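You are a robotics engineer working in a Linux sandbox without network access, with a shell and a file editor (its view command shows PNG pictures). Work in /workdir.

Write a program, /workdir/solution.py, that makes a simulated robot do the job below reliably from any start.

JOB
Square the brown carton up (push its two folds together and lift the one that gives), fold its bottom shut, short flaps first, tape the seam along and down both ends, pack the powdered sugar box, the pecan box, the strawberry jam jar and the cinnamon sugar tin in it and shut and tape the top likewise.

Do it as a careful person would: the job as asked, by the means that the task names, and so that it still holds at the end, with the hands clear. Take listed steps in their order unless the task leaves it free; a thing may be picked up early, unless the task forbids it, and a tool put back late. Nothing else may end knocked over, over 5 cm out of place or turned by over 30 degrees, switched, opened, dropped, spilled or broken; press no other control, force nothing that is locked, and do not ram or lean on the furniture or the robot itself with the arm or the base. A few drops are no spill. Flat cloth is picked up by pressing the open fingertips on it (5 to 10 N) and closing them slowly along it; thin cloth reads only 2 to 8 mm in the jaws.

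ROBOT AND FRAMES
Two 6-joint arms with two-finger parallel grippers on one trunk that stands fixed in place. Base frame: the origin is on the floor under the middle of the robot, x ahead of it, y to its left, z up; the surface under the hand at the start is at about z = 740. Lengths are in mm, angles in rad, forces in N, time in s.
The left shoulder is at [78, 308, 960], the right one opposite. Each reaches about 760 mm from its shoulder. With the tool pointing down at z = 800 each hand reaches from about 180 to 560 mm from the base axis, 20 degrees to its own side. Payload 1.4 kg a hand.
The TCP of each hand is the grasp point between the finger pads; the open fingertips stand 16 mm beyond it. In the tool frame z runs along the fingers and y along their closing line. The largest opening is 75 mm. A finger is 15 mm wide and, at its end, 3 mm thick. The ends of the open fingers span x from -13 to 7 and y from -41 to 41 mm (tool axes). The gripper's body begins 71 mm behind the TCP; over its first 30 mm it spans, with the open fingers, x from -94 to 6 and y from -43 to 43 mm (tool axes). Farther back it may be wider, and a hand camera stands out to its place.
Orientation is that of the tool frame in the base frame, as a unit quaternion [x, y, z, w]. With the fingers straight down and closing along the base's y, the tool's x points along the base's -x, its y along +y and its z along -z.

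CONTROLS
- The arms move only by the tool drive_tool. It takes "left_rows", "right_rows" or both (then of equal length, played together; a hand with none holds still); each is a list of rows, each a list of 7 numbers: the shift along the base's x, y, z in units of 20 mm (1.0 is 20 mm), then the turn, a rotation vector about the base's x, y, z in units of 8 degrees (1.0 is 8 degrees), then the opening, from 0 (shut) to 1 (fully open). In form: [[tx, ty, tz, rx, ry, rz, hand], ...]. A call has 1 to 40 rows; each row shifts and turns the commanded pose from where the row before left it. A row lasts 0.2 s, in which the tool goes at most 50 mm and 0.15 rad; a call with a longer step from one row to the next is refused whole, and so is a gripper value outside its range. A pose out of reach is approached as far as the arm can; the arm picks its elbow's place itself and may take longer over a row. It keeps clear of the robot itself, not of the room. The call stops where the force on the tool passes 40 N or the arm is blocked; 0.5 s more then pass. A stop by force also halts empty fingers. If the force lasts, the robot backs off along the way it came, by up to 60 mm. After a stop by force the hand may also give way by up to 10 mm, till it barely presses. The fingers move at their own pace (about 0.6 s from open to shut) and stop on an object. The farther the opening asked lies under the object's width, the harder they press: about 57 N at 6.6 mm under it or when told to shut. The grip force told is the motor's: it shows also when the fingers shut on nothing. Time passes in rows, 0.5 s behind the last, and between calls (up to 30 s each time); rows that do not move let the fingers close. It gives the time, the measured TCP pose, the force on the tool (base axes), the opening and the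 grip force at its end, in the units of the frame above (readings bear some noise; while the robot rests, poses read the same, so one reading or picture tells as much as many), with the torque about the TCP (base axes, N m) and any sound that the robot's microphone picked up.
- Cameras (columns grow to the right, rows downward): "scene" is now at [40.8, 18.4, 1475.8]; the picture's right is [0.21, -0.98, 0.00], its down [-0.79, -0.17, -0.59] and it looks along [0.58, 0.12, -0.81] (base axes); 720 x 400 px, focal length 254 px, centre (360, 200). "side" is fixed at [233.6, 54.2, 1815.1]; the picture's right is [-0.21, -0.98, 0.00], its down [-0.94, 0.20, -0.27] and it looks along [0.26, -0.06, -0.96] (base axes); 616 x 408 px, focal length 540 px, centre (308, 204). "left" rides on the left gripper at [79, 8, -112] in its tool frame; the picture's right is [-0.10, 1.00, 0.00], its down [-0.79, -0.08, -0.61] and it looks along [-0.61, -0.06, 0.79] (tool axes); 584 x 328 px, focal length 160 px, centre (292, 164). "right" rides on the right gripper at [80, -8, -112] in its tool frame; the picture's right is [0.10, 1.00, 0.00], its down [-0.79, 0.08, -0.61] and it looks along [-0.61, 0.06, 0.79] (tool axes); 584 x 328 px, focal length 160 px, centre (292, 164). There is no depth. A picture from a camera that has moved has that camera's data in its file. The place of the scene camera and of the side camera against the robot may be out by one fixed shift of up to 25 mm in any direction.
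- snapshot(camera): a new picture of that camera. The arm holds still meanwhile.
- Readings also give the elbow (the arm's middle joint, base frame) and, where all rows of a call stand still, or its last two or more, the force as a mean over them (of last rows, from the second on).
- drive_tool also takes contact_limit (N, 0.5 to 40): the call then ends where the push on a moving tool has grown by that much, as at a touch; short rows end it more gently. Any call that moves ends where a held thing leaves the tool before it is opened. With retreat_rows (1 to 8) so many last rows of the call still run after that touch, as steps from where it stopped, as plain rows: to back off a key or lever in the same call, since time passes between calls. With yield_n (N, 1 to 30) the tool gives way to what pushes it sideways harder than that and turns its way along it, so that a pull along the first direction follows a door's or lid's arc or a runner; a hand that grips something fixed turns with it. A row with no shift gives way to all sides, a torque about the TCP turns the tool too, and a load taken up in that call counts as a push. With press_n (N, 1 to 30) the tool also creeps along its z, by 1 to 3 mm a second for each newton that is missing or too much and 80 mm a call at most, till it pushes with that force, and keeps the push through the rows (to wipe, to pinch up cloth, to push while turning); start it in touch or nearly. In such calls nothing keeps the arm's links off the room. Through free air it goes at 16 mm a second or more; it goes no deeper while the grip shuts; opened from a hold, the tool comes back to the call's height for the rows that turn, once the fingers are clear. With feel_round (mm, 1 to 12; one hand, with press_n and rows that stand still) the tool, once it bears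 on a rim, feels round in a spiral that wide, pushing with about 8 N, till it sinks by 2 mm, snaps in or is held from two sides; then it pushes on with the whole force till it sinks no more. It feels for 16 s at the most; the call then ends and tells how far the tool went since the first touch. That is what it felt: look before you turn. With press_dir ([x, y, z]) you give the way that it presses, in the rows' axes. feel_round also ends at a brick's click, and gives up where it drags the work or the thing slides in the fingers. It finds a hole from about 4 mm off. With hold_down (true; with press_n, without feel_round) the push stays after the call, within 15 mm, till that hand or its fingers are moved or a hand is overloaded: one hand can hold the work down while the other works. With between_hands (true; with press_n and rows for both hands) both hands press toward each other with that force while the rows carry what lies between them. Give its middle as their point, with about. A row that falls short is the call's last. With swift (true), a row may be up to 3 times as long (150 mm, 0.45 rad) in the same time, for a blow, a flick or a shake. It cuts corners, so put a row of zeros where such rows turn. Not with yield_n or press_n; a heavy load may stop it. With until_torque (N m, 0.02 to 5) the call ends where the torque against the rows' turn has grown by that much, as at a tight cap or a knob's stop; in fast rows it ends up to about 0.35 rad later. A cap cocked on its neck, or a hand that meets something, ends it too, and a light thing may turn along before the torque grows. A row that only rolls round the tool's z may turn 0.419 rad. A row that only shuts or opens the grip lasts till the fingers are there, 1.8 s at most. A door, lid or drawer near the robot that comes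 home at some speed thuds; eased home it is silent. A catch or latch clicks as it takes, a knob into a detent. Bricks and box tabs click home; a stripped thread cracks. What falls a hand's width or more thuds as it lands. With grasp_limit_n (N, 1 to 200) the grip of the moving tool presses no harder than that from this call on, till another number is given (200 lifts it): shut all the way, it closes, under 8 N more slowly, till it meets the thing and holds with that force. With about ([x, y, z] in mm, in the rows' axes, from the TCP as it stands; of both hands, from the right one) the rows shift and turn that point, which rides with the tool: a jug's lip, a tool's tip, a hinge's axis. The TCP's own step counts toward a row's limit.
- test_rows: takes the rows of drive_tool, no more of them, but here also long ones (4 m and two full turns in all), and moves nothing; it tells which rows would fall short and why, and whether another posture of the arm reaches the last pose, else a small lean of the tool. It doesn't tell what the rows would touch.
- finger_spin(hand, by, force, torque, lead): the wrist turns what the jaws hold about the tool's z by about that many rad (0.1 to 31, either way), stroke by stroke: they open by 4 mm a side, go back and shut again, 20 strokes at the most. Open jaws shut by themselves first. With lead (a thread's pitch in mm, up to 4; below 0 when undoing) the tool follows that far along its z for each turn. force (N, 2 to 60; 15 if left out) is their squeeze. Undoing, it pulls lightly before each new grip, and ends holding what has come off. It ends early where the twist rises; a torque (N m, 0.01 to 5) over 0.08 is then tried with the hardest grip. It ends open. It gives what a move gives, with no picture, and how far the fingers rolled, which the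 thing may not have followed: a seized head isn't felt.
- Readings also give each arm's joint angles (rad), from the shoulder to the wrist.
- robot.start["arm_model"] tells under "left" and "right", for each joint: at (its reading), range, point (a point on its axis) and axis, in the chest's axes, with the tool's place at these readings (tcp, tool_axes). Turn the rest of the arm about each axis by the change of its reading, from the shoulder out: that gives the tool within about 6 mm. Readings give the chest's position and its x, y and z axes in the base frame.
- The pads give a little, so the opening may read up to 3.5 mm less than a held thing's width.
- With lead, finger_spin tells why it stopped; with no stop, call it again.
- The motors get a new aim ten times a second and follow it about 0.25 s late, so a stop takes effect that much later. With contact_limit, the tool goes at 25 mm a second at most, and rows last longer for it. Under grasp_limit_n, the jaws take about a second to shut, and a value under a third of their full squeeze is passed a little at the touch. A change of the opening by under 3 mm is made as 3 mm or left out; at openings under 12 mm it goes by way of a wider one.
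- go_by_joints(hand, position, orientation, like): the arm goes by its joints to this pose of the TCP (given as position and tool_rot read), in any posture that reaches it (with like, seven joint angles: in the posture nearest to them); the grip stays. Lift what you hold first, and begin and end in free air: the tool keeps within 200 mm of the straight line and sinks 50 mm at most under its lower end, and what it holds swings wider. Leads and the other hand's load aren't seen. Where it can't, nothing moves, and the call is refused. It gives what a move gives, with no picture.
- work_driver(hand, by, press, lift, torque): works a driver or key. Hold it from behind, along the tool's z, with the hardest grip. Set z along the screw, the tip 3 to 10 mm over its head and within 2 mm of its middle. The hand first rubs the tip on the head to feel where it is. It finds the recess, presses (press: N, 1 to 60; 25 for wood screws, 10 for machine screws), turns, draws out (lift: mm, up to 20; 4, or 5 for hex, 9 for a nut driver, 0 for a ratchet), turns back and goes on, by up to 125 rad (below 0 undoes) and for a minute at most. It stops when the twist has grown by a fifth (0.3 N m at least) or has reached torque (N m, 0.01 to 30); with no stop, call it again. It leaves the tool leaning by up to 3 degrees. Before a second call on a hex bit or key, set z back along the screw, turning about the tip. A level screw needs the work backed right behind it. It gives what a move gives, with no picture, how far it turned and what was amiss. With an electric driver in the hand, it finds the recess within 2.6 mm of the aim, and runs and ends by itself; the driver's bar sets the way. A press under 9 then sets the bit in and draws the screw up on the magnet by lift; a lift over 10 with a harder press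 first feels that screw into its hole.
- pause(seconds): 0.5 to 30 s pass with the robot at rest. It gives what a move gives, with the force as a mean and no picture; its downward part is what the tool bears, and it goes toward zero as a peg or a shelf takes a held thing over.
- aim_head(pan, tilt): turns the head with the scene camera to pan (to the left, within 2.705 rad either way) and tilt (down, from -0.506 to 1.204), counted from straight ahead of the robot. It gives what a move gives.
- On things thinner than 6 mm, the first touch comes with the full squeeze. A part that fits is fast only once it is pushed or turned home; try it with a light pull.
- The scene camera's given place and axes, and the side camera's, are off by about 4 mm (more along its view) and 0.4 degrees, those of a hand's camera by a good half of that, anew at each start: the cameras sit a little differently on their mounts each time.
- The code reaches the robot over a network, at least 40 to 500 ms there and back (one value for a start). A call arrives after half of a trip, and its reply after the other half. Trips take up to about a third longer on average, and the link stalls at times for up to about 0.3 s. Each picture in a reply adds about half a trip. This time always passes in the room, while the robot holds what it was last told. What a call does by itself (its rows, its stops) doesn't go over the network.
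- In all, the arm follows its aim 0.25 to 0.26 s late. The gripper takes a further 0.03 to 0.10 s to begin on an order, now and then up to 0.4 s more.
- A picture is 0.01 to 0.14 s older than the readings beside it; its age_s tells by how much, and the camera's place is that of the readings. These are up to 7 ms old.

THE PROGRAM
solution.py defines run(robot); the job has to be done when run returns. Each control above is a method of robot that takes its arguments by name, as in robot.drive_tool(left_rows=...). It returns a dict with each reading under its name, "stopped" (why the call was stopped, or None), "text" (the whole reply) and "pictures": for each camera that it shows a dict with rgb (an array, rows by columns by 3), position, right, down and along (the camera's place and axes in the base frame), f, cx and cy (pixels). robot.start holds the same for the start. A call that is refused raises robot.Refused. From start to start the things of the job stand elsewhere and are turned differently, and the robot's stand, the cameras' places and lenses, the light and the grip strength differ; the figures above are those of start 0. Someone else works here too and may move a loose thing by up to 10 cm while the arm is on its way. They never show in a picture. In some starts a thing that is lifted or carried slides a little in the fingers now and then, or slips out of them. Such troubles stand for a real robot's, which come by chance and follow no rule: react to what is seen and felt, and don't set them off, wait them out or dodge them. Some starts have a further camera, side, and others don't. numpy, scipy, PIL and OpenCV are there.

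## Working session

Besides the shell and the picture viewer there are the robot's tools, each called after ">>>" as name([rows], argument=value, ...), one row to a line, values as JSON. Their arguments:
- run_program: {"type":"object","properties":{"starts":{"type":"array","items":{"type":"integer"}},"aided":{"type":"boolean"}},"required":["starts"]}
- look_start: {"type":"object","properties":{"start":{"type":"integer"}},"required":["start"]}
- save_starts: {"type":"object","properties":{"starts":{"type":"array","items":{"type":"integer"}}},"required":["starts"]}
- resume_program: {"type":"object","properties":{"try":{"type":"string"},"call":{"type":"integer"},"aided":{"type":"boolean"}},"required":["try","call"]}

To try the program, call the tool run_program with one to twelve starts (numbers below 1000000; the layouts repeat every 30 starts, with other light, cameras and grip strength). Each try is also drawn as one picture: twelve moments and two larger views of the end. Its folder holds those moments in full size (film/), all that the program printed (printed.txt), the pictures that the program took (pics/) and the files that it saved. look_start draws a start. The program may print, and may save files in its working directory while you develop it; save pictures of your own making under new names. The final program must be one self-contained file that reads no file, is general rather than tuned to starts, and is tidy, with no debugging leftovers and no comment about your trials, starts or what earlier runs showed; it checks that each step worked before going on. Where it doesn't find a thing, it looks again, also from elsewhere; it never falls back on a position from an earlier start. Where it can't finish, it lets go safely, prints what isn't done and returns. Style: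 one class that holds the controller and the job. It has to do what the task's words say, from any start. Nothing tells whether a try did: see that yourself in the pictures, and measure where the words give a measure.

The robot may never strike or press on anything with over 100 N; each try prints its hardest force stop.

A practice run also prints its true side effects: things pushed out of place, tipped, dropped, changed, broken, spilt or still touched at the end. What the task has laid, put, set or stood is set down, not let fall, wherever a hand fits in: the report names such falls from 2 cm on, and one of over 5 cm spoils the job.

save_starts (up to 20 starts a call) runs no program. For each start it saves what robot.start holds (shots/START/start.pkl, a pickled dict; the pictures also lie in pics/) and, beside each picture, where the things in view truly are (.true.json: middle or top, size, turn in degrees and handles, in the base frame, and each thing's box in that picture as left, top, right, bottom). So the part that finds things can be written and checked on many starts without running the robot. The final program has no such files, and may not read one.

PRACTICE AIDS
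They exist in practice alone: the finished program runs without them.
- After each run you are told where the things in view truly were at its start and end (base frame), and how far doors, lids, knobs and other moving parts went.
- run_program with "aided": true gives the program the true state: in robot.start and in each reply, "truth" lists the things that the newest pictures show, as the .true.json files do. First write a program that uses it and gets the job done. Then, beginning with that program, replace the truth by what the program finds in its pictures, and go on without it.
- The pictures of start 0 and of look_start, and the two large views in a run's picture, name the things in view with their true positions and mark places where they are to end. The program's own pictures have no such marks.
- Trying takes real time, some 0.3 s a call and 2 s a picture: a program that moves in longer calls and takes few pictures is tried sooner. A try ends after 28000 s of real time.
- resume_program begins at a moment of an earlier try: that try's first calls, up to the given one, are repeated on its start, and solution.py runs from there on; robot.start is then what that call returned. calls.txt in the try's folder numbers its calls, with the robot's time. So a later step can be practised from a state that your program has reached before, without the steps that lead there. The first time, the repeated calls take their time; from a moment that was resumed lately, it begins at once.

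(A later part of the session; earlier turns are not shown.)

```bash
cd /workdir; cat src/f_tape.py src/g_flip.py
```

```text
    # ------------------------------------------------------------------ taping

    def on_gun(self, up, grip):
        """The right hand round the tape gun's handle, or so far over it."""
        gun, axes = self.gun, rot_z(self.gun.yaw)
        return way(gun.foot + axes @ gun.hold.point + vec(-.08, .08, 1) * up, axes @ gun.hold.rot, grip=grip, force=ZERO)

    def take_gun(self, hold, lift):
        gun = self.gun
        gun.hold = hold
        self.travel('right', self.on_gun(70, OPEN))
        self.look_at(gun, 'right', 130)
        self.go(12, right=[self.on_gun(70, OPEN), self.on_gun(40, OPEN)])
        if self.look_at(gun, 'right', 40) > 25:
            raise Trouble('the tape gun has been moved')
        self.go(10, right=[self.on_gun(38, OPEN), self.on_gun(0, OPEN)])
        if gun.home is None:
            gun.home = self.arm['right'].q - self.arm['right'].offset
        self.go(rows=5, right=way(grip=0), squeeze=200)
        if abs(self.width('right') - 22) > 6:
            raise Trouble('the right fingers have missed the tape gun')
        gun.held, axes = 'right', rot_z(gun.yaw)
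        self.load('right', [block(gun.foot, axes, *part) for part in GUN_PARTS], (4.5, gun.foot + axes @ vec(20, -5, 25)))
        self.go(12, right=self.on_gun(lift, 0))

    def set_gun(self, place, lift):
        """Carries the gun to a place (foot, yaw) at this height, and sets it down."""
        self.gun.foot, self.gun.yaw = place
        if np.linalg.norm(self.aim('right').point - self.on_gun(lift, 0).point) > 190:
            self.travel('right', self.on_gun(130, 0), 30)
        self.go(12, right=[self.on_gun(lift, 0), self.on_gun(8, 0)])
        self.settle('right')
        self.go(3, right=self.on_gun(-2, 0))
        self.load('right')
        self.gun.held = None
        self.go(rows=3, right=self.on_gun(0, 0))
        self.go(rows=4, right=way(grip=OPEN))
        self.go(15, right=self.on_gun(110, OPEN))

    def move_gun(self, place):
        """Lays the gun elsewhere. For this the hand takes it the other way round, which turns its wrist less."""
        if not self.gun.held:
            self.take_gun(MOVING_HOLD, 30)
        self.set_gun(place, 30)

    def ready_gun(self):
        """Lays the gun clear of the work and turned so that the wrist can take it for taping."""
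        x, y = self.gun.foot[:2]
        foot = vec(min(np.clip(x, 470, 530), self.edge + 225), y - np.clip(y + 545, 0, 90), TABLE)
        rest = foot, atan2(foot[1] + 260, foot[0] - 100) + 62
        self.move_gun(rest)
        self.gun.rest = rest
        self.park('right')
        self.look()

    def fetch_gun(self):
        if not self.gun.held:
            self.take_gun(TAPING_HOLD, 130)
            self.check_hold()

    def return_gun(self):
        if self.gun.held:
            self.set_gun(self.gun.rest, 40)

    def put_gun_back(self):
        """Lays the gun where the arm first took it."""
        point, rot = self.forward('right', self.gun.home + self.arm['right'].offset)[:2]
        yaw = atan2(*(rot @ MOVING_HOLD.rot.T)[1::-1, 0])
        foot = vec(*(point - rot_z(yaw) @ MOVING_HOLD.point)[:2], TABLE)
        self.move_gun((foot, yaw))
        if self.look_at(self.gun, 'right', 100) > 25:
            raise Trouble('the tape gun does not lie in its place')
        self.park(*HANDS)
        self.gun.done = True

    def on_seam(self, x, z, lean, push=0., press=0.):
        """The gun's roller in the seam's plane, z above the shut flaps, the handle leaning to the right."""
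        axes, hold = frame(self.along(0, -1, 0), self.along(-sin(lean), 0, -cos(lean))), self.gun.hold
        return way(self.at(x, 0, self.carton.hinge + 6 + z), axes @ hold.rot, (ROLLER - hold.point) @ hold.rot, 0,
                   self.along(push, 0, -press))

    def backstop(self, out=0., push=0.):
        """The left fingertips on the left end wall, across from the roller."""
        return way(self.at(-104 - out, 0, self.carton.hinge - 22), self.tool(0, 62, 180), TIP, 0,
                   self.along(push, 0, 0))

    def roll(self, pace, *stops, **others):
        """Takes the roller through stops in the seam's plane, and then measures where it has got to."""
        self.go(pace, right=[self.on_seam(*stop) for stop in stops], **others)
        self.look('right')

    def bring_gun(self, *stop, **others):
        """Brings the roller to a stop, with a new grip on the gun if it has turned in the fingers."""
        if np.linalg.norm(self.aim('right').point - self.on_seam(*stop).point) > 45:
            self.travel('right', self.on_seam(*stop), 30)
        if self.check_hold() > 14:
            self.return_gun()
            self.fetch_gun()
        self.line_up(right=self.on_seam(*stop), **others)

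    def roll_seam(self, end, harder):
        """Presses the roller on the right end of the seam and rolls it along."""
        press = 6.5 + harder
        self.bring_gun(85, 36, 5)
        self.roll(3, (85, 11, 5), (85, 11, 5, 0, press))
        self.roll(3, (88, 11, 5, 2, press), (96, 11, 5, 2, press))
        self.roll(4, (96, 11, 5, -1, press), ((96 + end) / 2, 11, 5, -1, press))
        self.go(4, right=self.on_seam(end, 11, 5, -1, press))
        self.go(8, right=[self.on_seam(end, 11, 5), self.on_seam(end, 45, 5), self.on_seam(125, 60, 5)])

    def roll_end(self, harder):
        """Rolls tape down the right end wall while the left hand backs the carton."""
        push = 6 + harder
        self.bring_gun(145, -14, 10, left=self.backstop(40))
        self.roll(5, (122, -14, 10), left=self.backstop(7))
        self.go(3, right=self.on_seam(115, -14, 10), left=self.backstop())
        self.roll(4, (115, -14, 10, -push / 2), (115, -14, 10, -push),
                  left=[self.backstop(0, push / 2), self.backstop(0, push)])
        self.roll(3, (115, -10, 10, -push), (115, -30, 10, -push, 1))
        self.go(3, right=self.on_seam(115, -50, 10, -push, 1))
        self.go(5, right=[self.on_seam(116, -48, 10), self.on_seam(135, -40, 10)], left=[self.backstop(), self.backstop(15)])
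        self.go(12, right=[self.on_seam(135, 30, 7), self.on_seam(100, 40, 5)], left=self.backstop(60))

    def inspect_tape(self):
        """Whether there is tape on the left end, the seam's left and right part, and the right end."""
        options = ((None, [way(self.at(x, 55, self.carton.hinge + z), self.tool(heading, tilt, heading + 180), grip=OPEN)])
                   for z, x, heading, tilt in product((-15, 15), (200, 185), (120, 100, 80), (22, 30, 38)))
        self.park('left')
        self.travel('right', self.choose('right', options, self.room(), 0, 25)[2][0])
        self.look('right')
        seam = self.tape_shows('scene', np.linspace(-93, 93, 12))
        return (self.tape_shows('scene', end=-1).all(), seam[:6].all(), seam[6:].all(),
                self.tape_shows('right', end=1).all())

    def tape_further(self):
        """Tapes what is bare on the right; when all is taped there, first turns the carton half round."""
        end = seam = False
        if not self.gun.held or self.astray(30, 9):
            self.return_gun()
            self.centre_shut()
            left_end, left, seam, end = self.inspect_tape()
            if left_end and left and seam and end:
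                self.sealed += 1
                return
            if seam and end:
                self.bring_to_spot(1)
                self.centre_shut()
                end, seam = left_end, left
        self.fetch_gun()
        harder = max(0, self.attempt - 1) % 3 * 1.5
        if not end:
            self.roll_end(harder)
        if not seam:
            self.roll_seam(-15, harder)
        self.return_gun()

    # ------------------------------------------------------------------ turning the carton over

    def on_ends(self, y, z, out=0., squeeze=0.):
        """A corner of a fingertip of each hand on the carton's end walls, so that it can swing between them."""
        rot = frame(self.along(-.46, .66, -.6), self.along(.15, -.67, -.74))
        finger = -np.sign(rot[:, 1] @ self.along(1, 0, 0)) * (OPEN / 2 + 3)
        return dict(
            left=way(self.at(-104 - out, y, z), self.tool(8, 56, 90), (-9, 0, 16), 0, self.along(squeeze, 0, 0)),
            right=way(self.at(104 + out, y, z), rot, (-9, finger, 16), OPEN, self.along(-squeeze, 0, 0)))

    def between(self, pace, *stages):
        self.go(pace, **{hand: [stage[hand] for stage in stages] for hand in HANDS})

    def on_walls(self, foot, facing, half, out=0., squeeze=0.):
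        """A fingertip of each hand on opposite walls; the right one's wall looks toward `facing`."""
        swing, z = .4 * (facing - self.spot.yaw), self.carton.hinge - 20
        left, right = (foot + rot_z(facing) @ p for p in (vec(-half - out, -42, z), vec(half + out, 0, z - 8)))
        line, heading = unit(right - left) * squeeze, self.spot.yaw + swing
        return dict(left=way(left, tool(heading, 53 + z / 7.5, heading + 180), TIP, 0, line),
                    right=way(right, tool(heading + 135, 33, heading - 45), TIP, 0, -line))

    def bring_to_spot(self, quarters):
        """Slides the shut carton onto the work spot between two fingertips, with a quarter turn or none."""
        carton, spot = self.carton, self.spot
        facing = spot.yaw - 90 * quarters + wrap(carton.yaw - spot.yaw, 90)
        half = 104 if abs(wrap(facing - carton.yaw, 180)) < 45 else 74
        self.line_up(**self.on_walls(carton.foot, facing, half, 30))
        carton = self.carton
        facing += wrap(carton.yaw - facing, 90)
        self.between(5, self.on_walls(carton.foot, facing, half))
        self.go(rows=4, **self.on_walls(carton.foot, facing, half, squeeze=4))
        self.between(7, *(self.on_walls(carton.foot + (spot.foot - carton.foot) * u, facing + (spot.yaw - facing) * u,
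                                        half, squeeze=4) for u in np.linspace(0, 1, 2 + 6 * quarters)[1:]))
        self.carton = changed(carton, foot=spot.foot, yaw=carton.yaw + spot.yaw - facing)
        self.let_go(left=rot_z(spot.yaw) @ vec(-40, 0, 10), right=rot_z(spot.yaw) @ vec(35, -35, 50))
        self.look()

    def centre_shut(self):
        """Brings the shut carton back to the work spot, lengthwise, if it has strayed."""
        for _ in range(4):
            self.carton.yaw = self.spot.yaw + wrap(self.carton.yaw - self.spot.yaw, 180)
            if not self.astray(20, 6):
                return
            self.bring_to_spot(int(abs(self.carton.yaw - self.spot.yaw) > 45))
        raise Trouble('the carton does not come to the work spot')

    def take_ends(self, y, z):
        for hand, w in self.on_ends(y - 15, z + 45, 45).items():
            self.travel(hand, w)
        self.between(15, self.on_ends(y, z, 25))
        self.line_up(**self.on_ends(y, z, 25))
        self.between(5, self.on_ends(y, z))
        self.go(rows=6, **self.on_ends(y, z, squeeze=4.5))

    def leave_ends(self, y, z):
        self.go(rows=4, **self.on_ends(y, z))
        self.between(8, self.on_ends(y, z, 22), self.on_ends(-40, max(130, z), 35))
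        self.park(*HANDS)

    def centre_open(self):
        """Slides the open carton back to the work spot if it has strayed."""
        for _ in range(2):
            if self.astray(20, 6):
                self.take_ends(0, self.carton.hinge - 30)
                self.carton = changed(self.carton, foot=self.spot.foot, yaw=self.spot.yaw)
                self.between(4, self.on_ends(0, self.carton.hinge - 30, squeeze=4.5))
                self.leave_ends(0, self.carton.hinge - 30)
                self.look()

    def turn_over(self):
        """Lifts the carton below its middle, so that it swings over, and rolls it down on its edge."""
        if not self.carton.hinge:
            return self.stand_up()
        self.centre_shut()
        self.take_ends(-22, 84)
        self.between(6, self.on_ends(-70, 158, squeeze=4.5))
        for stop in ((-66, 135), (-40, 130), (-10, 119), (22, 98)):
            self.between(4, self.on_ends(*stop, squeeze=4.5))
        self.carton = changed(self.carton, hinge=HINGE_UPRIGHT, flaps=STRAIGHT, under=SHUT, taped=False)
        self.leave_ends(22, 98)
        self.look(anyhow=True)
```

```bash
cd /workdir; cat src/h_pack.py src/z_main.py dev/aid.py; cat tools/mk2.sh tools/lg.sh
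```

```text
    # ------------------------------------------------------------------ packing

    @staticmethod
    def on_thing(thing, rot, up=0.):
        """The open fingertips round the top of a thing, or so far over it."""
        return way(thing.foot + UP * (thing.size[2] - 11 + up), rot, TIP, min(OPEN, thing.size[0] + 22), ZERO)

    def choose_take(self, thing, blocks):
        """The right hand on a thing, tilted as it has to be inside the carton."""
        inward = atan2(*(self.arm['right'].base - thing.foot)[1::-1])
        cameras = [inward + by for by in (80, -80, 100, -100, 50, -50)] if thing.disc else [thing.yaw + 90, thing.yaw - 90]
        options = ((None, [self.on_thing(thing, tool(camera, 14, camera), up) for up in (0, 60)]) for camera in cameras)
        return self.choose('right', options, blocks, bare=0, enough=10)

    def relay_places(self, thing, blocks):
        """The thing as it would stand at free places on the table or the tray, with the right hand's rate there."""
        tray, places = self.thing_block(self.tray), []
        others = [part for part in blocks[1:] if not np.allclose(part[0], tray[0])]
        grid = product(np.arange(self.edge + 40, 480, 14), range(-130, 101, 14))
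        for x, y in sorted(grid, key=lambda place: math.dist(place, (375, -20))):
            inside = np.abs((vec(x, y, 0) - tray[0]) @ tray[1])[:2].max() < 100
            for yaw in (0,) if thing.disc else range(0, 180, 20):
                there = changed(thing, foot=vec(x, y, TABLE + 4 * inside), yaw=yaw)
                rim = there.foot + UP * 3 + thing.size * np.array([(a, b, 0) for a in (-.5, 0, .5) for b in (-.5, 0, .5)]) @ rot_z(yaw).T
                free = 90 - np.abs((rim - tray[0]) @ tray[1]).max() if inside else self.gaps(rim, [tray]).min() - 10
                if min(free, self.gaps(rim, others).min() - 12, rim[:, 0].min() - self.edge - 15) > 0:
                    places.append((self.choose_take(there, blocks)[0], there))
            if sum(worth >= 10 for worth, _ in places) > 40:
                break
        return sorted(places, key=lambda place: -min(10, place[0]))[:60]

    def choose_relay(self, thing, blocks):
        """The left hand's grasp of a thing, as upright as can be, and where it sets it for the right one."""
        outward = atan2(*(thing.foot - self.arm['left'].base)[1::-1])
        cameras = [outward + by for by in (180, 150, -150, 120, -120)] if thing.disc else [thing.yaw + 90, thing.yaw - 90]
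        places, best = self.relay_places(thing, blocks), (-1e9, None, None)
        for tilt, square in ((0, 1), (12, 1), (22, 1), (12, 0), (30, 1), (38, 1), (22, 0), (30, 0)):
            for camera in cameras:
                rot = tool(camera + 180 * (cos(camera - outward) < 0) if square else outward, tilt, camera)
                grasp = self.rate('left', [self.on_thing(thing, rot, up) for up in (0, 60)], blocks, 0, best[0])
                for (taken, there), half in product(places, range(0, 360, 40 if thing.disc else 180)):
                    if min(grasp, taken) > best[0] and best[0] < 10:
                        there = changed(there, yaw=there.yaw + half)
                        ways = [self.on_thing(there, self.set_down(rot, there.yaw - thing.yaw), up) for up in (0, 60)]
                        worth = min(grasp, taken, self.rate('left', ways, blocks, 0, best[0]))
                        best = max(best, (worth, rot, there), key=lambda option: option[0])
        return best

    @staticmethod
    def set_down(rot, turn):
        """A grasp's axes, turned, and tipped so that the thing, which the jaws have aligned, stands level."""
        return rot_z(turn) @ turned(np.cross(rot[:, 1], unit(rot[:, 1] * (1, 1, 0))) * 58) @ rot

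    def choose_thing(self, things):
        """The first thing that can well be taken, the hand and its axes for it, and where the left one sets it."""
        best = (-1e9,)
        for thing in things:
            blocks = self.room(but=thing)
            worth, _, ways = self.choose_take(thing, blocks)
            options = [(worth + 3, thing, 'right', ways[0].rot, None)]
            if worth < 5:
                worth, rot, there = self.choose_relay(thing, blocks)
                options.append((worth, thing, 'left', rot, there))
            best = max(best, *options, key=lambda option: option[0])
            if best[0] >= 8:
                break
        return best[1:]

    def pick(self, thing, hand, rot):
        """Comes down over a thing, looking twice, grips it lightly and lifts it."""
        low = self.on_thing(thing, rot)
        self.travel(hand, moved(low, UP * 60))
        for up, reach, slack in ((60, 130, 35), (22, 50, 14)):
            self.go(8, **{hand: moved(low, UP * up)})
            yaw = thing.yaw
            if self.look_at(thing, hand, reach) > slack:
                raise Trouble(f'the {thing.name} has been moved')
            low = self.on_thing(thing, rot_z(thing.yaw - yaw) @ low.rot)
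        self.go(6, **{hand: [moved(low, UP * 20), low]})
        self.settle(hand)
        self.go(rows=7, squeeze=20, **{hand: way(grip=0)})
        if abs(self.width(hand) + 1.5 - thing.size[0]) > 6:
            raise Trouble(f'the fingers have missed the {thing.name}')
        thing.held, thing.grasp = hand, low.rot
        self.load(hand, [self.thing_block(thing)], (1.2, thing.foot))
        self.go(10, **{hand: moved(low, UP * 60, grip=0)})

    def relay(self, thing):
        """Sets down what the left hand holds, within the right one's reach."""
        low = self.on_thing(thing.relay, self.set_down(thing.grasp, thing.relay.yaw - thing.yaw))
        self.travel('left', moved(low, UP * 50, grip=0), 25)
        self.go(8, left=moved(low, UP * 14, grip=0))
        self.settle('left')
        self.go(3, left=[moved(low, -3 * UP, grip=0), way(force=-2 * UP)])
        self.load('left')
        thing.held, thing.foot, thing.yaw = None, thing.relay.foot, thing.relay.yaw
        self.go(rows=4, left=way(grip=low.grip, force=ZERO))
        self.go(12, left=moved(low, UP * 60))
        self.park('left')

    def in_carton(self, thing, high, share, grip=0.):
        """The right fingertips over a thing's place in the carton, gone this share of the way to its row.

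        Only the gripper's body enters the carton: its camera and its wrist stay above the flaps.
        """
        x, y, lean, tilt = (40, -25, -4, 12) if thing.disc else (47, 36, 15, 16)
        camera = 90 - 90 * thing.end
        rot = rot_x(lean * share + np.interp(high, (140, 235), (0, 12))) @ tool(camera, tilt, camera)
        return way(self.at(x * thing.end, y * share, high), rot_z(self.carton.yaw) @ rot, TIP, grip)

    def stow(self, thing):
        """Stands what the right hand holds in its corner of the carton."""
        self.travel('right', self.in_carton(thing, 235, 0), 25)
        self.go(8, right=self.in_carton(thing, 190, 0))
        self.line_up(right=self.in_carton(thing, 190, 0))
        low, loose = 48 if thing.disc else 43, thing.size[0] + 11
        self.go(7, right=[self.in_carton(thing, *stop) for stop in ((180, 0), (115, 0), (85, 1))])
        self.go(4, right=self.in_carton(thing, low + 12, 1))
        self.go(4, right=self.in_carton(thing, low, 1))
        if self.where('right')[2] > TABLE + low + 15:
            raise Trouble(f'the {thing.name} does not come down in the carton')
        self.load('right')
        thing.held, thing.done, thing.foot = None, True, self.where('right') * (1, 1, 0) + UP * (TABLE + 7)
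        self.go(rows=4, right=self.in_carton(thing, low, .9, loose))
        self.go(7, right=[self.in_carton(thing, *stop, loose) for stop in ((70, .85), (110, 0), (215, 0))])
        self.find(self.picture('right'), thing, thing.foot, 40)

    def pack(self):
        """Takes a thing one stage on: into the carton, or first within the right hand's reach."""
        thing = next((thing for thing in self.things if thing.held), None)
        if not thing:
            self.centre_open()
            self.park(*HANDS)
            things = next(filter(None, map(self.find_things, self.glances())), None)
            self.face_work()
            if not things:
                raise Trouble('a thing to be packed does not show')
            thing, hand, rot, there = self.choose_thing(things)
            thing.relay = there
            self.pick(thing, hand, rot)
        if thing.held == 'left':
            self.relay(thing)
        else:
            self.stow(thing)

    # ------------------------------------------------------------------ the job

    def choose_spot(self):
        """The work spot: in reach of both hands, with room for the carton to turn beside the tray."""
        for y in range(-225, -266, -10):
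            foot = vec(435 + (y + 225) / 4, y, TABLE)
            if self.gaps(foot[None], [self.thing_block(self.tray)])[0] > 145:
                break
        self.spot = Record(foot=foot, yaw=atan2(y - 300, foot[0] - 60) - 6.5)

    def withdraw(self, hand):
        """Draws a hand back out of the work; it keeps what it carries, but lets go of anything else."""
        arm, rot = self.arm[hand], self.pose(hand)[1]
        if arm.cargo and self.width(hand) < 12:
            self.load(hand)
            for thing in (*self.things, self.gun):
                if thing.held == hand:
                    thing.held, thing.foot = None, vec(*self.pose(hand)[0][:2], TABLE)
        if np.linalg.norm(self.aim(hand).point - self.aside(hand).point) > 30:
            if not arm.cargo and self.width(hand) > arm.grip + .8:
                self.go(rows=4, **{hand: way(self.where(hand), rot, arm.at, min(OPEN, self.width(hand) + 20), ZERO)})
            self.let_go(**{hand: UP * 70 if arm.cargo else UP * 25 - rot[:, 2] * 65})

    def back_off(self):
        """Takes both hands aside after trouble, and looks at the carton afresh."""
        for move, hand in product((self.withdraw, self.park, self.park), HANDS[::-1]):
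            try:
                move(hand)
            except Trouble as trouble:
                print('While backing off:', trouble)
        standing = self.carton.hinge
        self.look(flaps=SIDES if standing and not self.carton.taped else (),
                  shears=() if standing else (2, 20, 35, 50, 65, 78, 88), anyhow=True)

    def goals(self):
        """The job in its order: what is to be done, whether it is, the step toward it, and how often to take it."""
        def closing(end, name):
            return [(f'fold the short {name} flaps', lambda: self.sealed > end or not self.open_shorts(),
                     self.fold_next_short, 8),
                    (f'fold the long {name} flaps', lambda: self.sealed > end or self.carton.taped, self.shut_flaps, 5),
                    (f'tape the {name}', lambda: self.sealed > end, self.tape_further, 10)]

        return [('find the things', lambda: self.spot, self.survey, 1),
                ('lay the tape gun ready', lambda: self.gun.rest, self.ready_gun, 4),
                ('square the carton up', lambda: self.carton.hinge or self.carton.shear > 76, self.square_up, 8),
                ('stand the carton up', lambda: self.sealed or self.carton.hinge, self.stand_up, 4),
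                *closing(0, 'bottom'),
                ('turn the carton over', lambda: self.carton.hinge == HINGE_UPRIGHT, self.turn_over, 5),
                ('pack the things', lambda: all(thing.done for thing in self.things), self.pack, 24),
                *closing(1, 'top'),
                ('put the tape gun back', lambda: self.gun.done, self.put_gun_back, 4)]

    def take_step(self, name, step):
        try:
            step()
        except (Trouble, self.robot.Refused) as trouble:
            print(f'Trouble with "{name}": {trouble}')
            if self.spot:
                self.back_off()

    def work(self):
        """Takes the step toward the first goal that is not met, again and again."""
        goals = self.goals()
        attempts = [0] * len(goals)
        while (k := next((k for k, goal in enumerate(goals) if not goal[1]()), None)) is not None:
            name, _, step, most = goals[k]
            if attempts[k] == most:
                return print('Not done:', '; '.join(goal[0] for goal in goals[k:]))
            self.attempt = attempts[k]
            attempts[k] += 1
            self.take_step(name, step)
        print('The carton is packed, and taped at both ends.')


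def run(robot):
    Packer(robot).work()


# ======================= practice harness (never part of the final program)
import pickle, glob, sys, time, os, json
np.set_printoptions(precision=0, suppress=True, linewidth=200)
CFG = dict(stop=None, pics=True, vision=False)
NAMES = {'powdered sugar box': 'sugar', 'pecan box': 'pecan', 'strawberry jam jar': 'jar', 'cinnamon sugar tin': 'tin'}
def true_carton(T, th0=2.):
    """R, O (front wall centre), theta, flap angles by true name"""
    th = th0
    for k, f in (('left wall', lambda v: v), ('right wall', lambda v: v), ('back wall', lambda v: 180 - v)):
        if k in T: th = f(T[k]['now']); break
    u = vec(cos(th), 0, sin(th)); n = vec(-sin(th), 0, cos(th))
    W = {'front': vec(0, 0, 0), 'left': vec(-100, 0, 1.9) + 70 * u + 1.9 * n, 'right': vec(100, 0, 1.9) + 70 * u - 1.9 * n, 'back': vec(0, 0, 3.8) + 140 * u}
    M = []; Q = []
    if 'carton' in T and T['carton']['size'][2] < 10: M.append(vec(0, 0, 0)); Q.append(T['carton']['centre'])
    for w, c in W.items():
        if w + ' wall' in T: M.append(c); Q.append(T[w + ' wall']['centre'])
        for e, s in (('bottom', -1), ('top', 1)):
            t = T.get(f'{w} {e} flap')
            if t: M.append(c + vec(0, s * (55.6 if w in ('front', 'back') else 51.8), 0)); Q.append(t['pivot'])
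    if len(M) < 3: return None
    M = np.array(M); Q = np.array(Q, float)
    if np.linalg.svd(M - M.mean(0))[1][1] < 20: return None
    R = Rotation.align_vectors(Q - Q.mean(0), M - M.mean(0))[0].as_matrix(); O = Q.mean(0) - R @ M.mean(0)
    return dict(R=R, O=O, th=th, c=O + R @ (vec(0, 0, 1.9) + 70 * u), W={w: O + R @ c for w, c in W.items()}, fl={k[:-5]: t['now'] for k, t in T.items() if 'flap' in k})
def as_record(t, old=None):
    R, th = t['R'], t['th']
    if abs(R[2, 1]) > .7:
        X = R[:, 0] * np.sign(R[:, 0] @ rot_z(old.yaw if old is not None else -80)[:, 0]); yaw = atan2(X[1], X[0]); C = rot_z(yaw); end = 'top' if R[2, 1] > 0 else 'bottom'
        loc = {w: C.T @ (p - t['c']) for w, p in t['W'].items()}
        who = dict(left=min(loc, key=lambda w: loc[w][0]), right=max(loc, key=lambda w: loc[w][0]), near=min(loc, key=lambda w: loc[w][1]), far=max(loc, key=lambda w: loc[w][1]))
        d = loc[who['far']] - loc[who['near']]
        fl = {k: t['fl'].get(f'{w} {end}', old.flaps[k] if old is not None and old.hinge else 0) for k, w in who.items()}
        return Record(foot=vec(*t['c'][:2], TABLE), yaw=yaw, shear=atan2(d[1], d[0]), hinge=HINGE_INVERTED if t['c'][2] > 835 else HINGE_UPRIGHT, flaps=fl)
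    X = R[:, 0] * np.sign(-R[1, 0]); low = min(('front', 'back'), key=lambda w: t['W'][w][2])
    return Record(foot=vec(*t['W'][low][:2], TABLE), yaw=atan2(X[1], X[0]), shear=th, hinge=0, flaps={})
class Dev(Packer):
    def __init__(s, robot):
        super().__init__(robot); s.n = 0; s.th = 2.; s.t0 = time.time(); s.current = ''; s.tried = {}; s.c0 = time.process_time()
        if robot.start['t'] > 0:
            for f in sorted(glob.glob('/workdir/runs/*/marks.json'), reverse=True):
                hit = [m for m in json.load(open(f)) if -.01 < robot.start['t'] - m[0] < 31 and np.abs(vec(*m[1], *m[2]) - vec(*robot.start['left_position'], *robot.start['right_position'])).max() < 3]
                if hit: s.__dict__.update(pickle.load(open(f[:-10] + f'state{hit[-1][3]}.pkl', 'rb'))); break
            else: raise SystemExit(f'no state {robot.start["t"]} {robot.start["left_position"]} {robot.start["right_position"]}')
        s.logf = open('log.txt', 'w'); s.marks = []; s.shots = []; s.truths = robot.start.get('truth') or []; s.out = []
        if CFG.get('fresh', True): s.tried = {}
    def log(s, *a): print(*a, file=s.logf, flush=True)
    def truth(s): return {t['name'].replace('brown carton ', '').replace('brown ', ''): t for t in s.truths}
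    def state(s):
        t = true_carton(s.truth(), s.th)
        if not t: return ''
        s.th = t['th']; r = as_record(t); R = t['R']; tilt = max(min(abs(R[2, i]), np.sqrt(max(0, 1 - R[2, i] ** 2))) for i in range(3))
        fl = ' '.join(f"{k[0]}{k.split()[1][0].upper()}={v:.0f}" for k, v in sorted(t['fl'].items(), key=lambda x: x[0].split()[::-1]) if abs(v) > 2.5 and not (abs(v - 90) < 1.5 and (s.sealed and 'bottom' in k or s.carton and s.carton.taped)))
        return f"| c {t['c'][0]:.0f},{t['c'][1]:.0f},{t['c'][2] - 740:.0f} yaw {r.yaw:.0f} th {r.shear:.0f} " + (f"up {np.round(R[2] * 100).astype(int).tolist()} ".replace(' ', '') + ' ' if tilt > .03 else '') + fl
    def felt(s, h):
        a = s.arm[h]; q = s.joints(h); qc = s.solve(h, *a.command)[0] + a.offset; f, sag = s.lag(h, q, np.radians(a.push) * STIFFNESS)
        tau = STIFFNESS * np.radians(qc - q - a.trim - a.slack * f - sag)
        if a.weight: tau = tau - s.torques(h, q, UP * a.weight[0], a.weight[1])
        J = np.array([s.torques(h, q, e, a.at) for e in LEVEL]); W = 1 / (STIFFNESS * np.radians(f))
        return np.linalg.lstsq((J * W).T, tau * W, rcond=None)[0]
    def true_roller(s):
        g = s.truth().get('red tape gun'); t = true_carton(s.truth(), s.th)
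        if not (g and s.gun.held and t): return ''
        G = s.gun_in_hand(s.gun.hold)[1]; u = unit(vec(*g['handles'][0]) - g['centre']); u0 = unit(vec(-94, -17, 0))
        G = Rotation.align_vectors([u, G[:, 2]], [u0, UP], [10, 1])[0].as_matrix(); c = as_record(t, s.carton)
        return 'R' + I(rot_z(c.yaw).T @ (g['centre'] + G @ (ROLLER - vec(0, 0, 29)) - c.foot) - UP * (c.hinge + 6)) + ' '
    def rel(s, h): return I(rot_z(s.carton.yaw).T @ (s.where(h) - s.carton.foot) - UP * (s.carton.hinge + 6) * (s.gun.held == h)) if s.carton else I(s.where(h))
    def call(s, control, **kw):
        r = super().call(control, **kw); s.n += 1
        if r.get('truth') is not None: s.truths = r['truth']
        f = sys._getframe(1)
        while f.f_code.co_name in ('play', 'go', 'step', 'call', 'picture', 'between', 'roll', 'look', '<listcomp>'): f = f.f_back
        who = f.f_code.co_name + (':' + f.f_back.f_code.co_name if f.f_code.co_name in ('travel', 'settle', 'park', 'line_up', 'let_go') else f':{f.f_lineno - f.f_code.co_firstlineno}')
        if control == 'snapshot':
            s.shots.append(dict(n=s.n, cam=kw['camera'], who=who, step=s.current, truth=s.truth(), pic={k: v for k, v in r['pictures'][kw['camera']].items() if k != 'rgb'}, head=s.reply.get('head pan, tilt'),
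                                state=pickle.dumps({k: getattr(s, k) for k in ('arm', 'carton', 'gun', 'things', 'tray', 'scene_error', 'doubt', 'sealed', 'edge', 'spot')}), reply={k: v for k, v in s.reply.items() if k not in ('pictures', 'truth', 'text', 'arm_model')}))
        if control == 'drive_tool':
            C = rot_z(s.carton.yaw) if s.carton else LEVEL; o = ''
            for h in HANDS:
                if h + '_rows' in kw and not who.startswith('travel') or r['stopped']: o += f"{h[0]}{s.rel(h)} e{I(C.T @ (s.where(h) - s.aim(h).point))} F{I(C.T @ s.felt(h))} w{s.width(h):.0f} "
            if o: o += s.true_roller()
            for k, v in NAMES.items():
                t = s.truth().get(k)
                if t and k == getattr(s, 'packing', '') and 'pack' in s.current: o += f"{v}{I(C.T @ (vec(*t['centre']) - s.carton.foot))} h{t['foot_top_z'][0] - 740:.0f},{t['foot_top_z'][1] - t['foot_top_z'][0]:.0f} "
            extra = [l[:170] for l in r['text'].split('\n') if not l.startswith(('t:', 'left_', 'right_', 'chest', 'head', 'left joints', 'right joints', 'stop'))] + ([r['stopped'][:110]] if r['stopped'] else [])
            if not who.startswith(('settle', 'line_up', 'travel')) or extra or who.startswith('travel') and CFG.get('travels'): s.log(f"#{s.n} {who} {o}{s.state()}", *[' >>' + e for e in extra if e])
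        return r
    def measure(s, *a, **k):
        v, s.fits = super().measure(*a, **k); return v, s.fits
    def look(s, *hands, **k):
        before = {h: s.where(h) for h in hands}; out = super().look(*hands, **k); c = s.carton; t = true_carton(s.truth(), s.th); C = rot_z(c.yaw)
        o = f'  #{s.n} look ' + ' '.join(f'{n[0]}{100 * f.share:.0f}' for n, f in s.fits.items()) + ' ' + ''.join(f'{h[0]}{s.rel(h)}d{I(C.T @ (s.where(h) - before[h]))} ' for h in hands) + s.true_roller()
        if t:
            r = as_record(t, c); o += f'err{I([*(C.T @ (c.foot - r.foot))[:2], wrap(c.yaw - r.yaw, 180), c.shear - r.shear])} ' + ('WRONG SHAPE ' if r.hinge != c.hinge else '')
            if c.hinge and r.hinge: o += ' '.join(f'{n[0]}={c.flaps[n]:.0f}/{r.flaps[n]:.0f}' for n in SIDES if abs(c.flaps[n] - r.flaps[n]) > 7 or n in k.get('flaps', ()))
        else: o += f'c{I([*c.foot[:2], c.yaw, c.shear, c.hinge])} {I(c.flaps.values())}'
        s.log(o); return out
    def find(s, view, thing, middle, reach):
        ok = super().find(view, thing, middle, reach); t = s.truth().get(thing.name.replace('tape', 'red tape'))
        if view.name != 'scene' or not ok or t and np.linalg.norm(thing.foot[:2] - t['centre'][:2]) > 25:
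            s.log(f'  #{s.n} find {view.name[0]} {thing.name[:5]} {s.seen.score:.2f}', I([*(thing.foot[:2] - t['centre'][:2]), wrap(thing.yaw - t['yaw'], thing.period or .01), s.seen.values[3]]) if ok and t else '')
        return ok
    def check_hold(s):
        a = super().check_hold(); s.log(f'  #{s.n} hold', I(s.gun.hold.point - TAPING_HOLD.point), I(turn_of(s.gun.hold.rot @ TAPING_HOLD.rot.T))); return a
    def tape_shows(s, *a, **k):
        t = super().tape_shows(*a, **k); s.log('   tape', a[0], k, ''.join('.#'[int(x)] for x in t)); return t
    def mark(s):
        st = {k: v for k, v in s.__dict__.items() if k not in ('robot', 'reply', 'logf', 'marks', 'shots', 'truths', 'shapes', 't0', 'c0', 'out', 'views', 'fits', 'seen')}
        pickle.dump(st, open(f'state{s.n}.pkl', 'wb')); r = s.reply
        s.marks.append([r['t'], list(r['left_position']), list(r['right_position']), s.n]); json.dump(s.marks, open('marks.json', 'w'))
    def choose(s, hand, options, *a, **k):
        b = super().choose(hand, options, *a, **k); f = sys._getframe(1)
        if not any(k in g.f_code.co_name for g in (f, f.f_back) for k in ('rate_', 'better_', 'relay_', 'choose_thing')) and b[0] < 9: s.log(f'   {f.f_code.co_name} {b[0]:.0f} {b[1]}')
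        return b
    def choose_thing(s, things):
        b = super().choose_thing(things); s.packing = b[0].name; s.log('   chosen', b[0].name, I(b[0].foot), b[1], b[3] and I(b[3].foot), 'of', len(things)); return b
    def back_off(s):
        s.log('!! TROUBLE', sys.exc_info()[1]); s.troubles = getattr(s, 'troubles', 0) + 1; s.out[-1] += '!'; super().back_off()
    def take_step(s, name, step):
        if CFG['stop'] and CFG['stop'] in name or getattr(s, 'troubles', 0) > CFG.get('bad', 7): raise StopIteration
        s.current = name; s.log(f'== {name} {s.attempt} (call {s.n})'); w = name.split(); s.out.append(f"{w[0][:2]}{w[2][:2] if len(w) > 2 else ''}@{s.n}")
        super().take_step(name, step); s.mark()
    def work(s):
        s.troubles = 0
        try: super().work()
        except StopIteration: pass
        finally: pickle.dump(s.shots, open('shots.pkl', 'wb')); print(*s.out, f'end@{s.n} real {time.time() - s.t0:.0f}s cpu {time.process_time() - s.c0:.0f}', s.state())
def I(v): return '(' + ','.join(str(int(round(x))) for x in v) + ')'
def run(robot): Dev(robot).work()
#!/bin/bash
# mk2.sh [python statement for CFG] [extra files]
cd /workdir; cfg="$1"; shift; cat src/*.py dev/aid.py "$@" > solution.py; echo "CFG.update($cfg)" >> solution.py; python3 -m pyflakes solution.py 2>/dev/null | grep -v "imported but\|redefinition"; python3 -c "import ast;ast.parse(open('solution.py').read())"
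#!/bin/bash
# lg.sh run start from to : log lines of calls from..to without travels
awk -v a=${3:-0} -v b=${4:-99999} '/^#/{n=substr($1,2)+0} n>=a&&n<=b' /workdir/runs/$1_start$2/log.txt | grep -v "travel:[a-z_]* |[^>]*$" | cut -c1-${5:-190}
```

```bash
cd /workdir; time python3 dev/dry.py 0 3 2>&1 | tail -30; tools/mk2.sh "stop=None"; wc -l solution.py
```

```text
0  take_endsT^.l.room2=-4 take_ends^.l.room2=-6 turn_over^.l.room2=-5 leave_ends^.l.room2=-3 relay^.l.table=2 roll_longT^.l.room2=-0 roll_long^.l.room2=-0
3  take_endsT^.l.room2=-4 take_ends^.l.room2=-6 turn_over^.l.room2=-5 leave_ends^.l.room2=-3 relay^.l.table=2 roll_longT^.l.room2=-0 roll_long^.l.room2=-0
2028 solution.py
real	0m23.077s
user	0m22.847s
sys	0m0.067s
```

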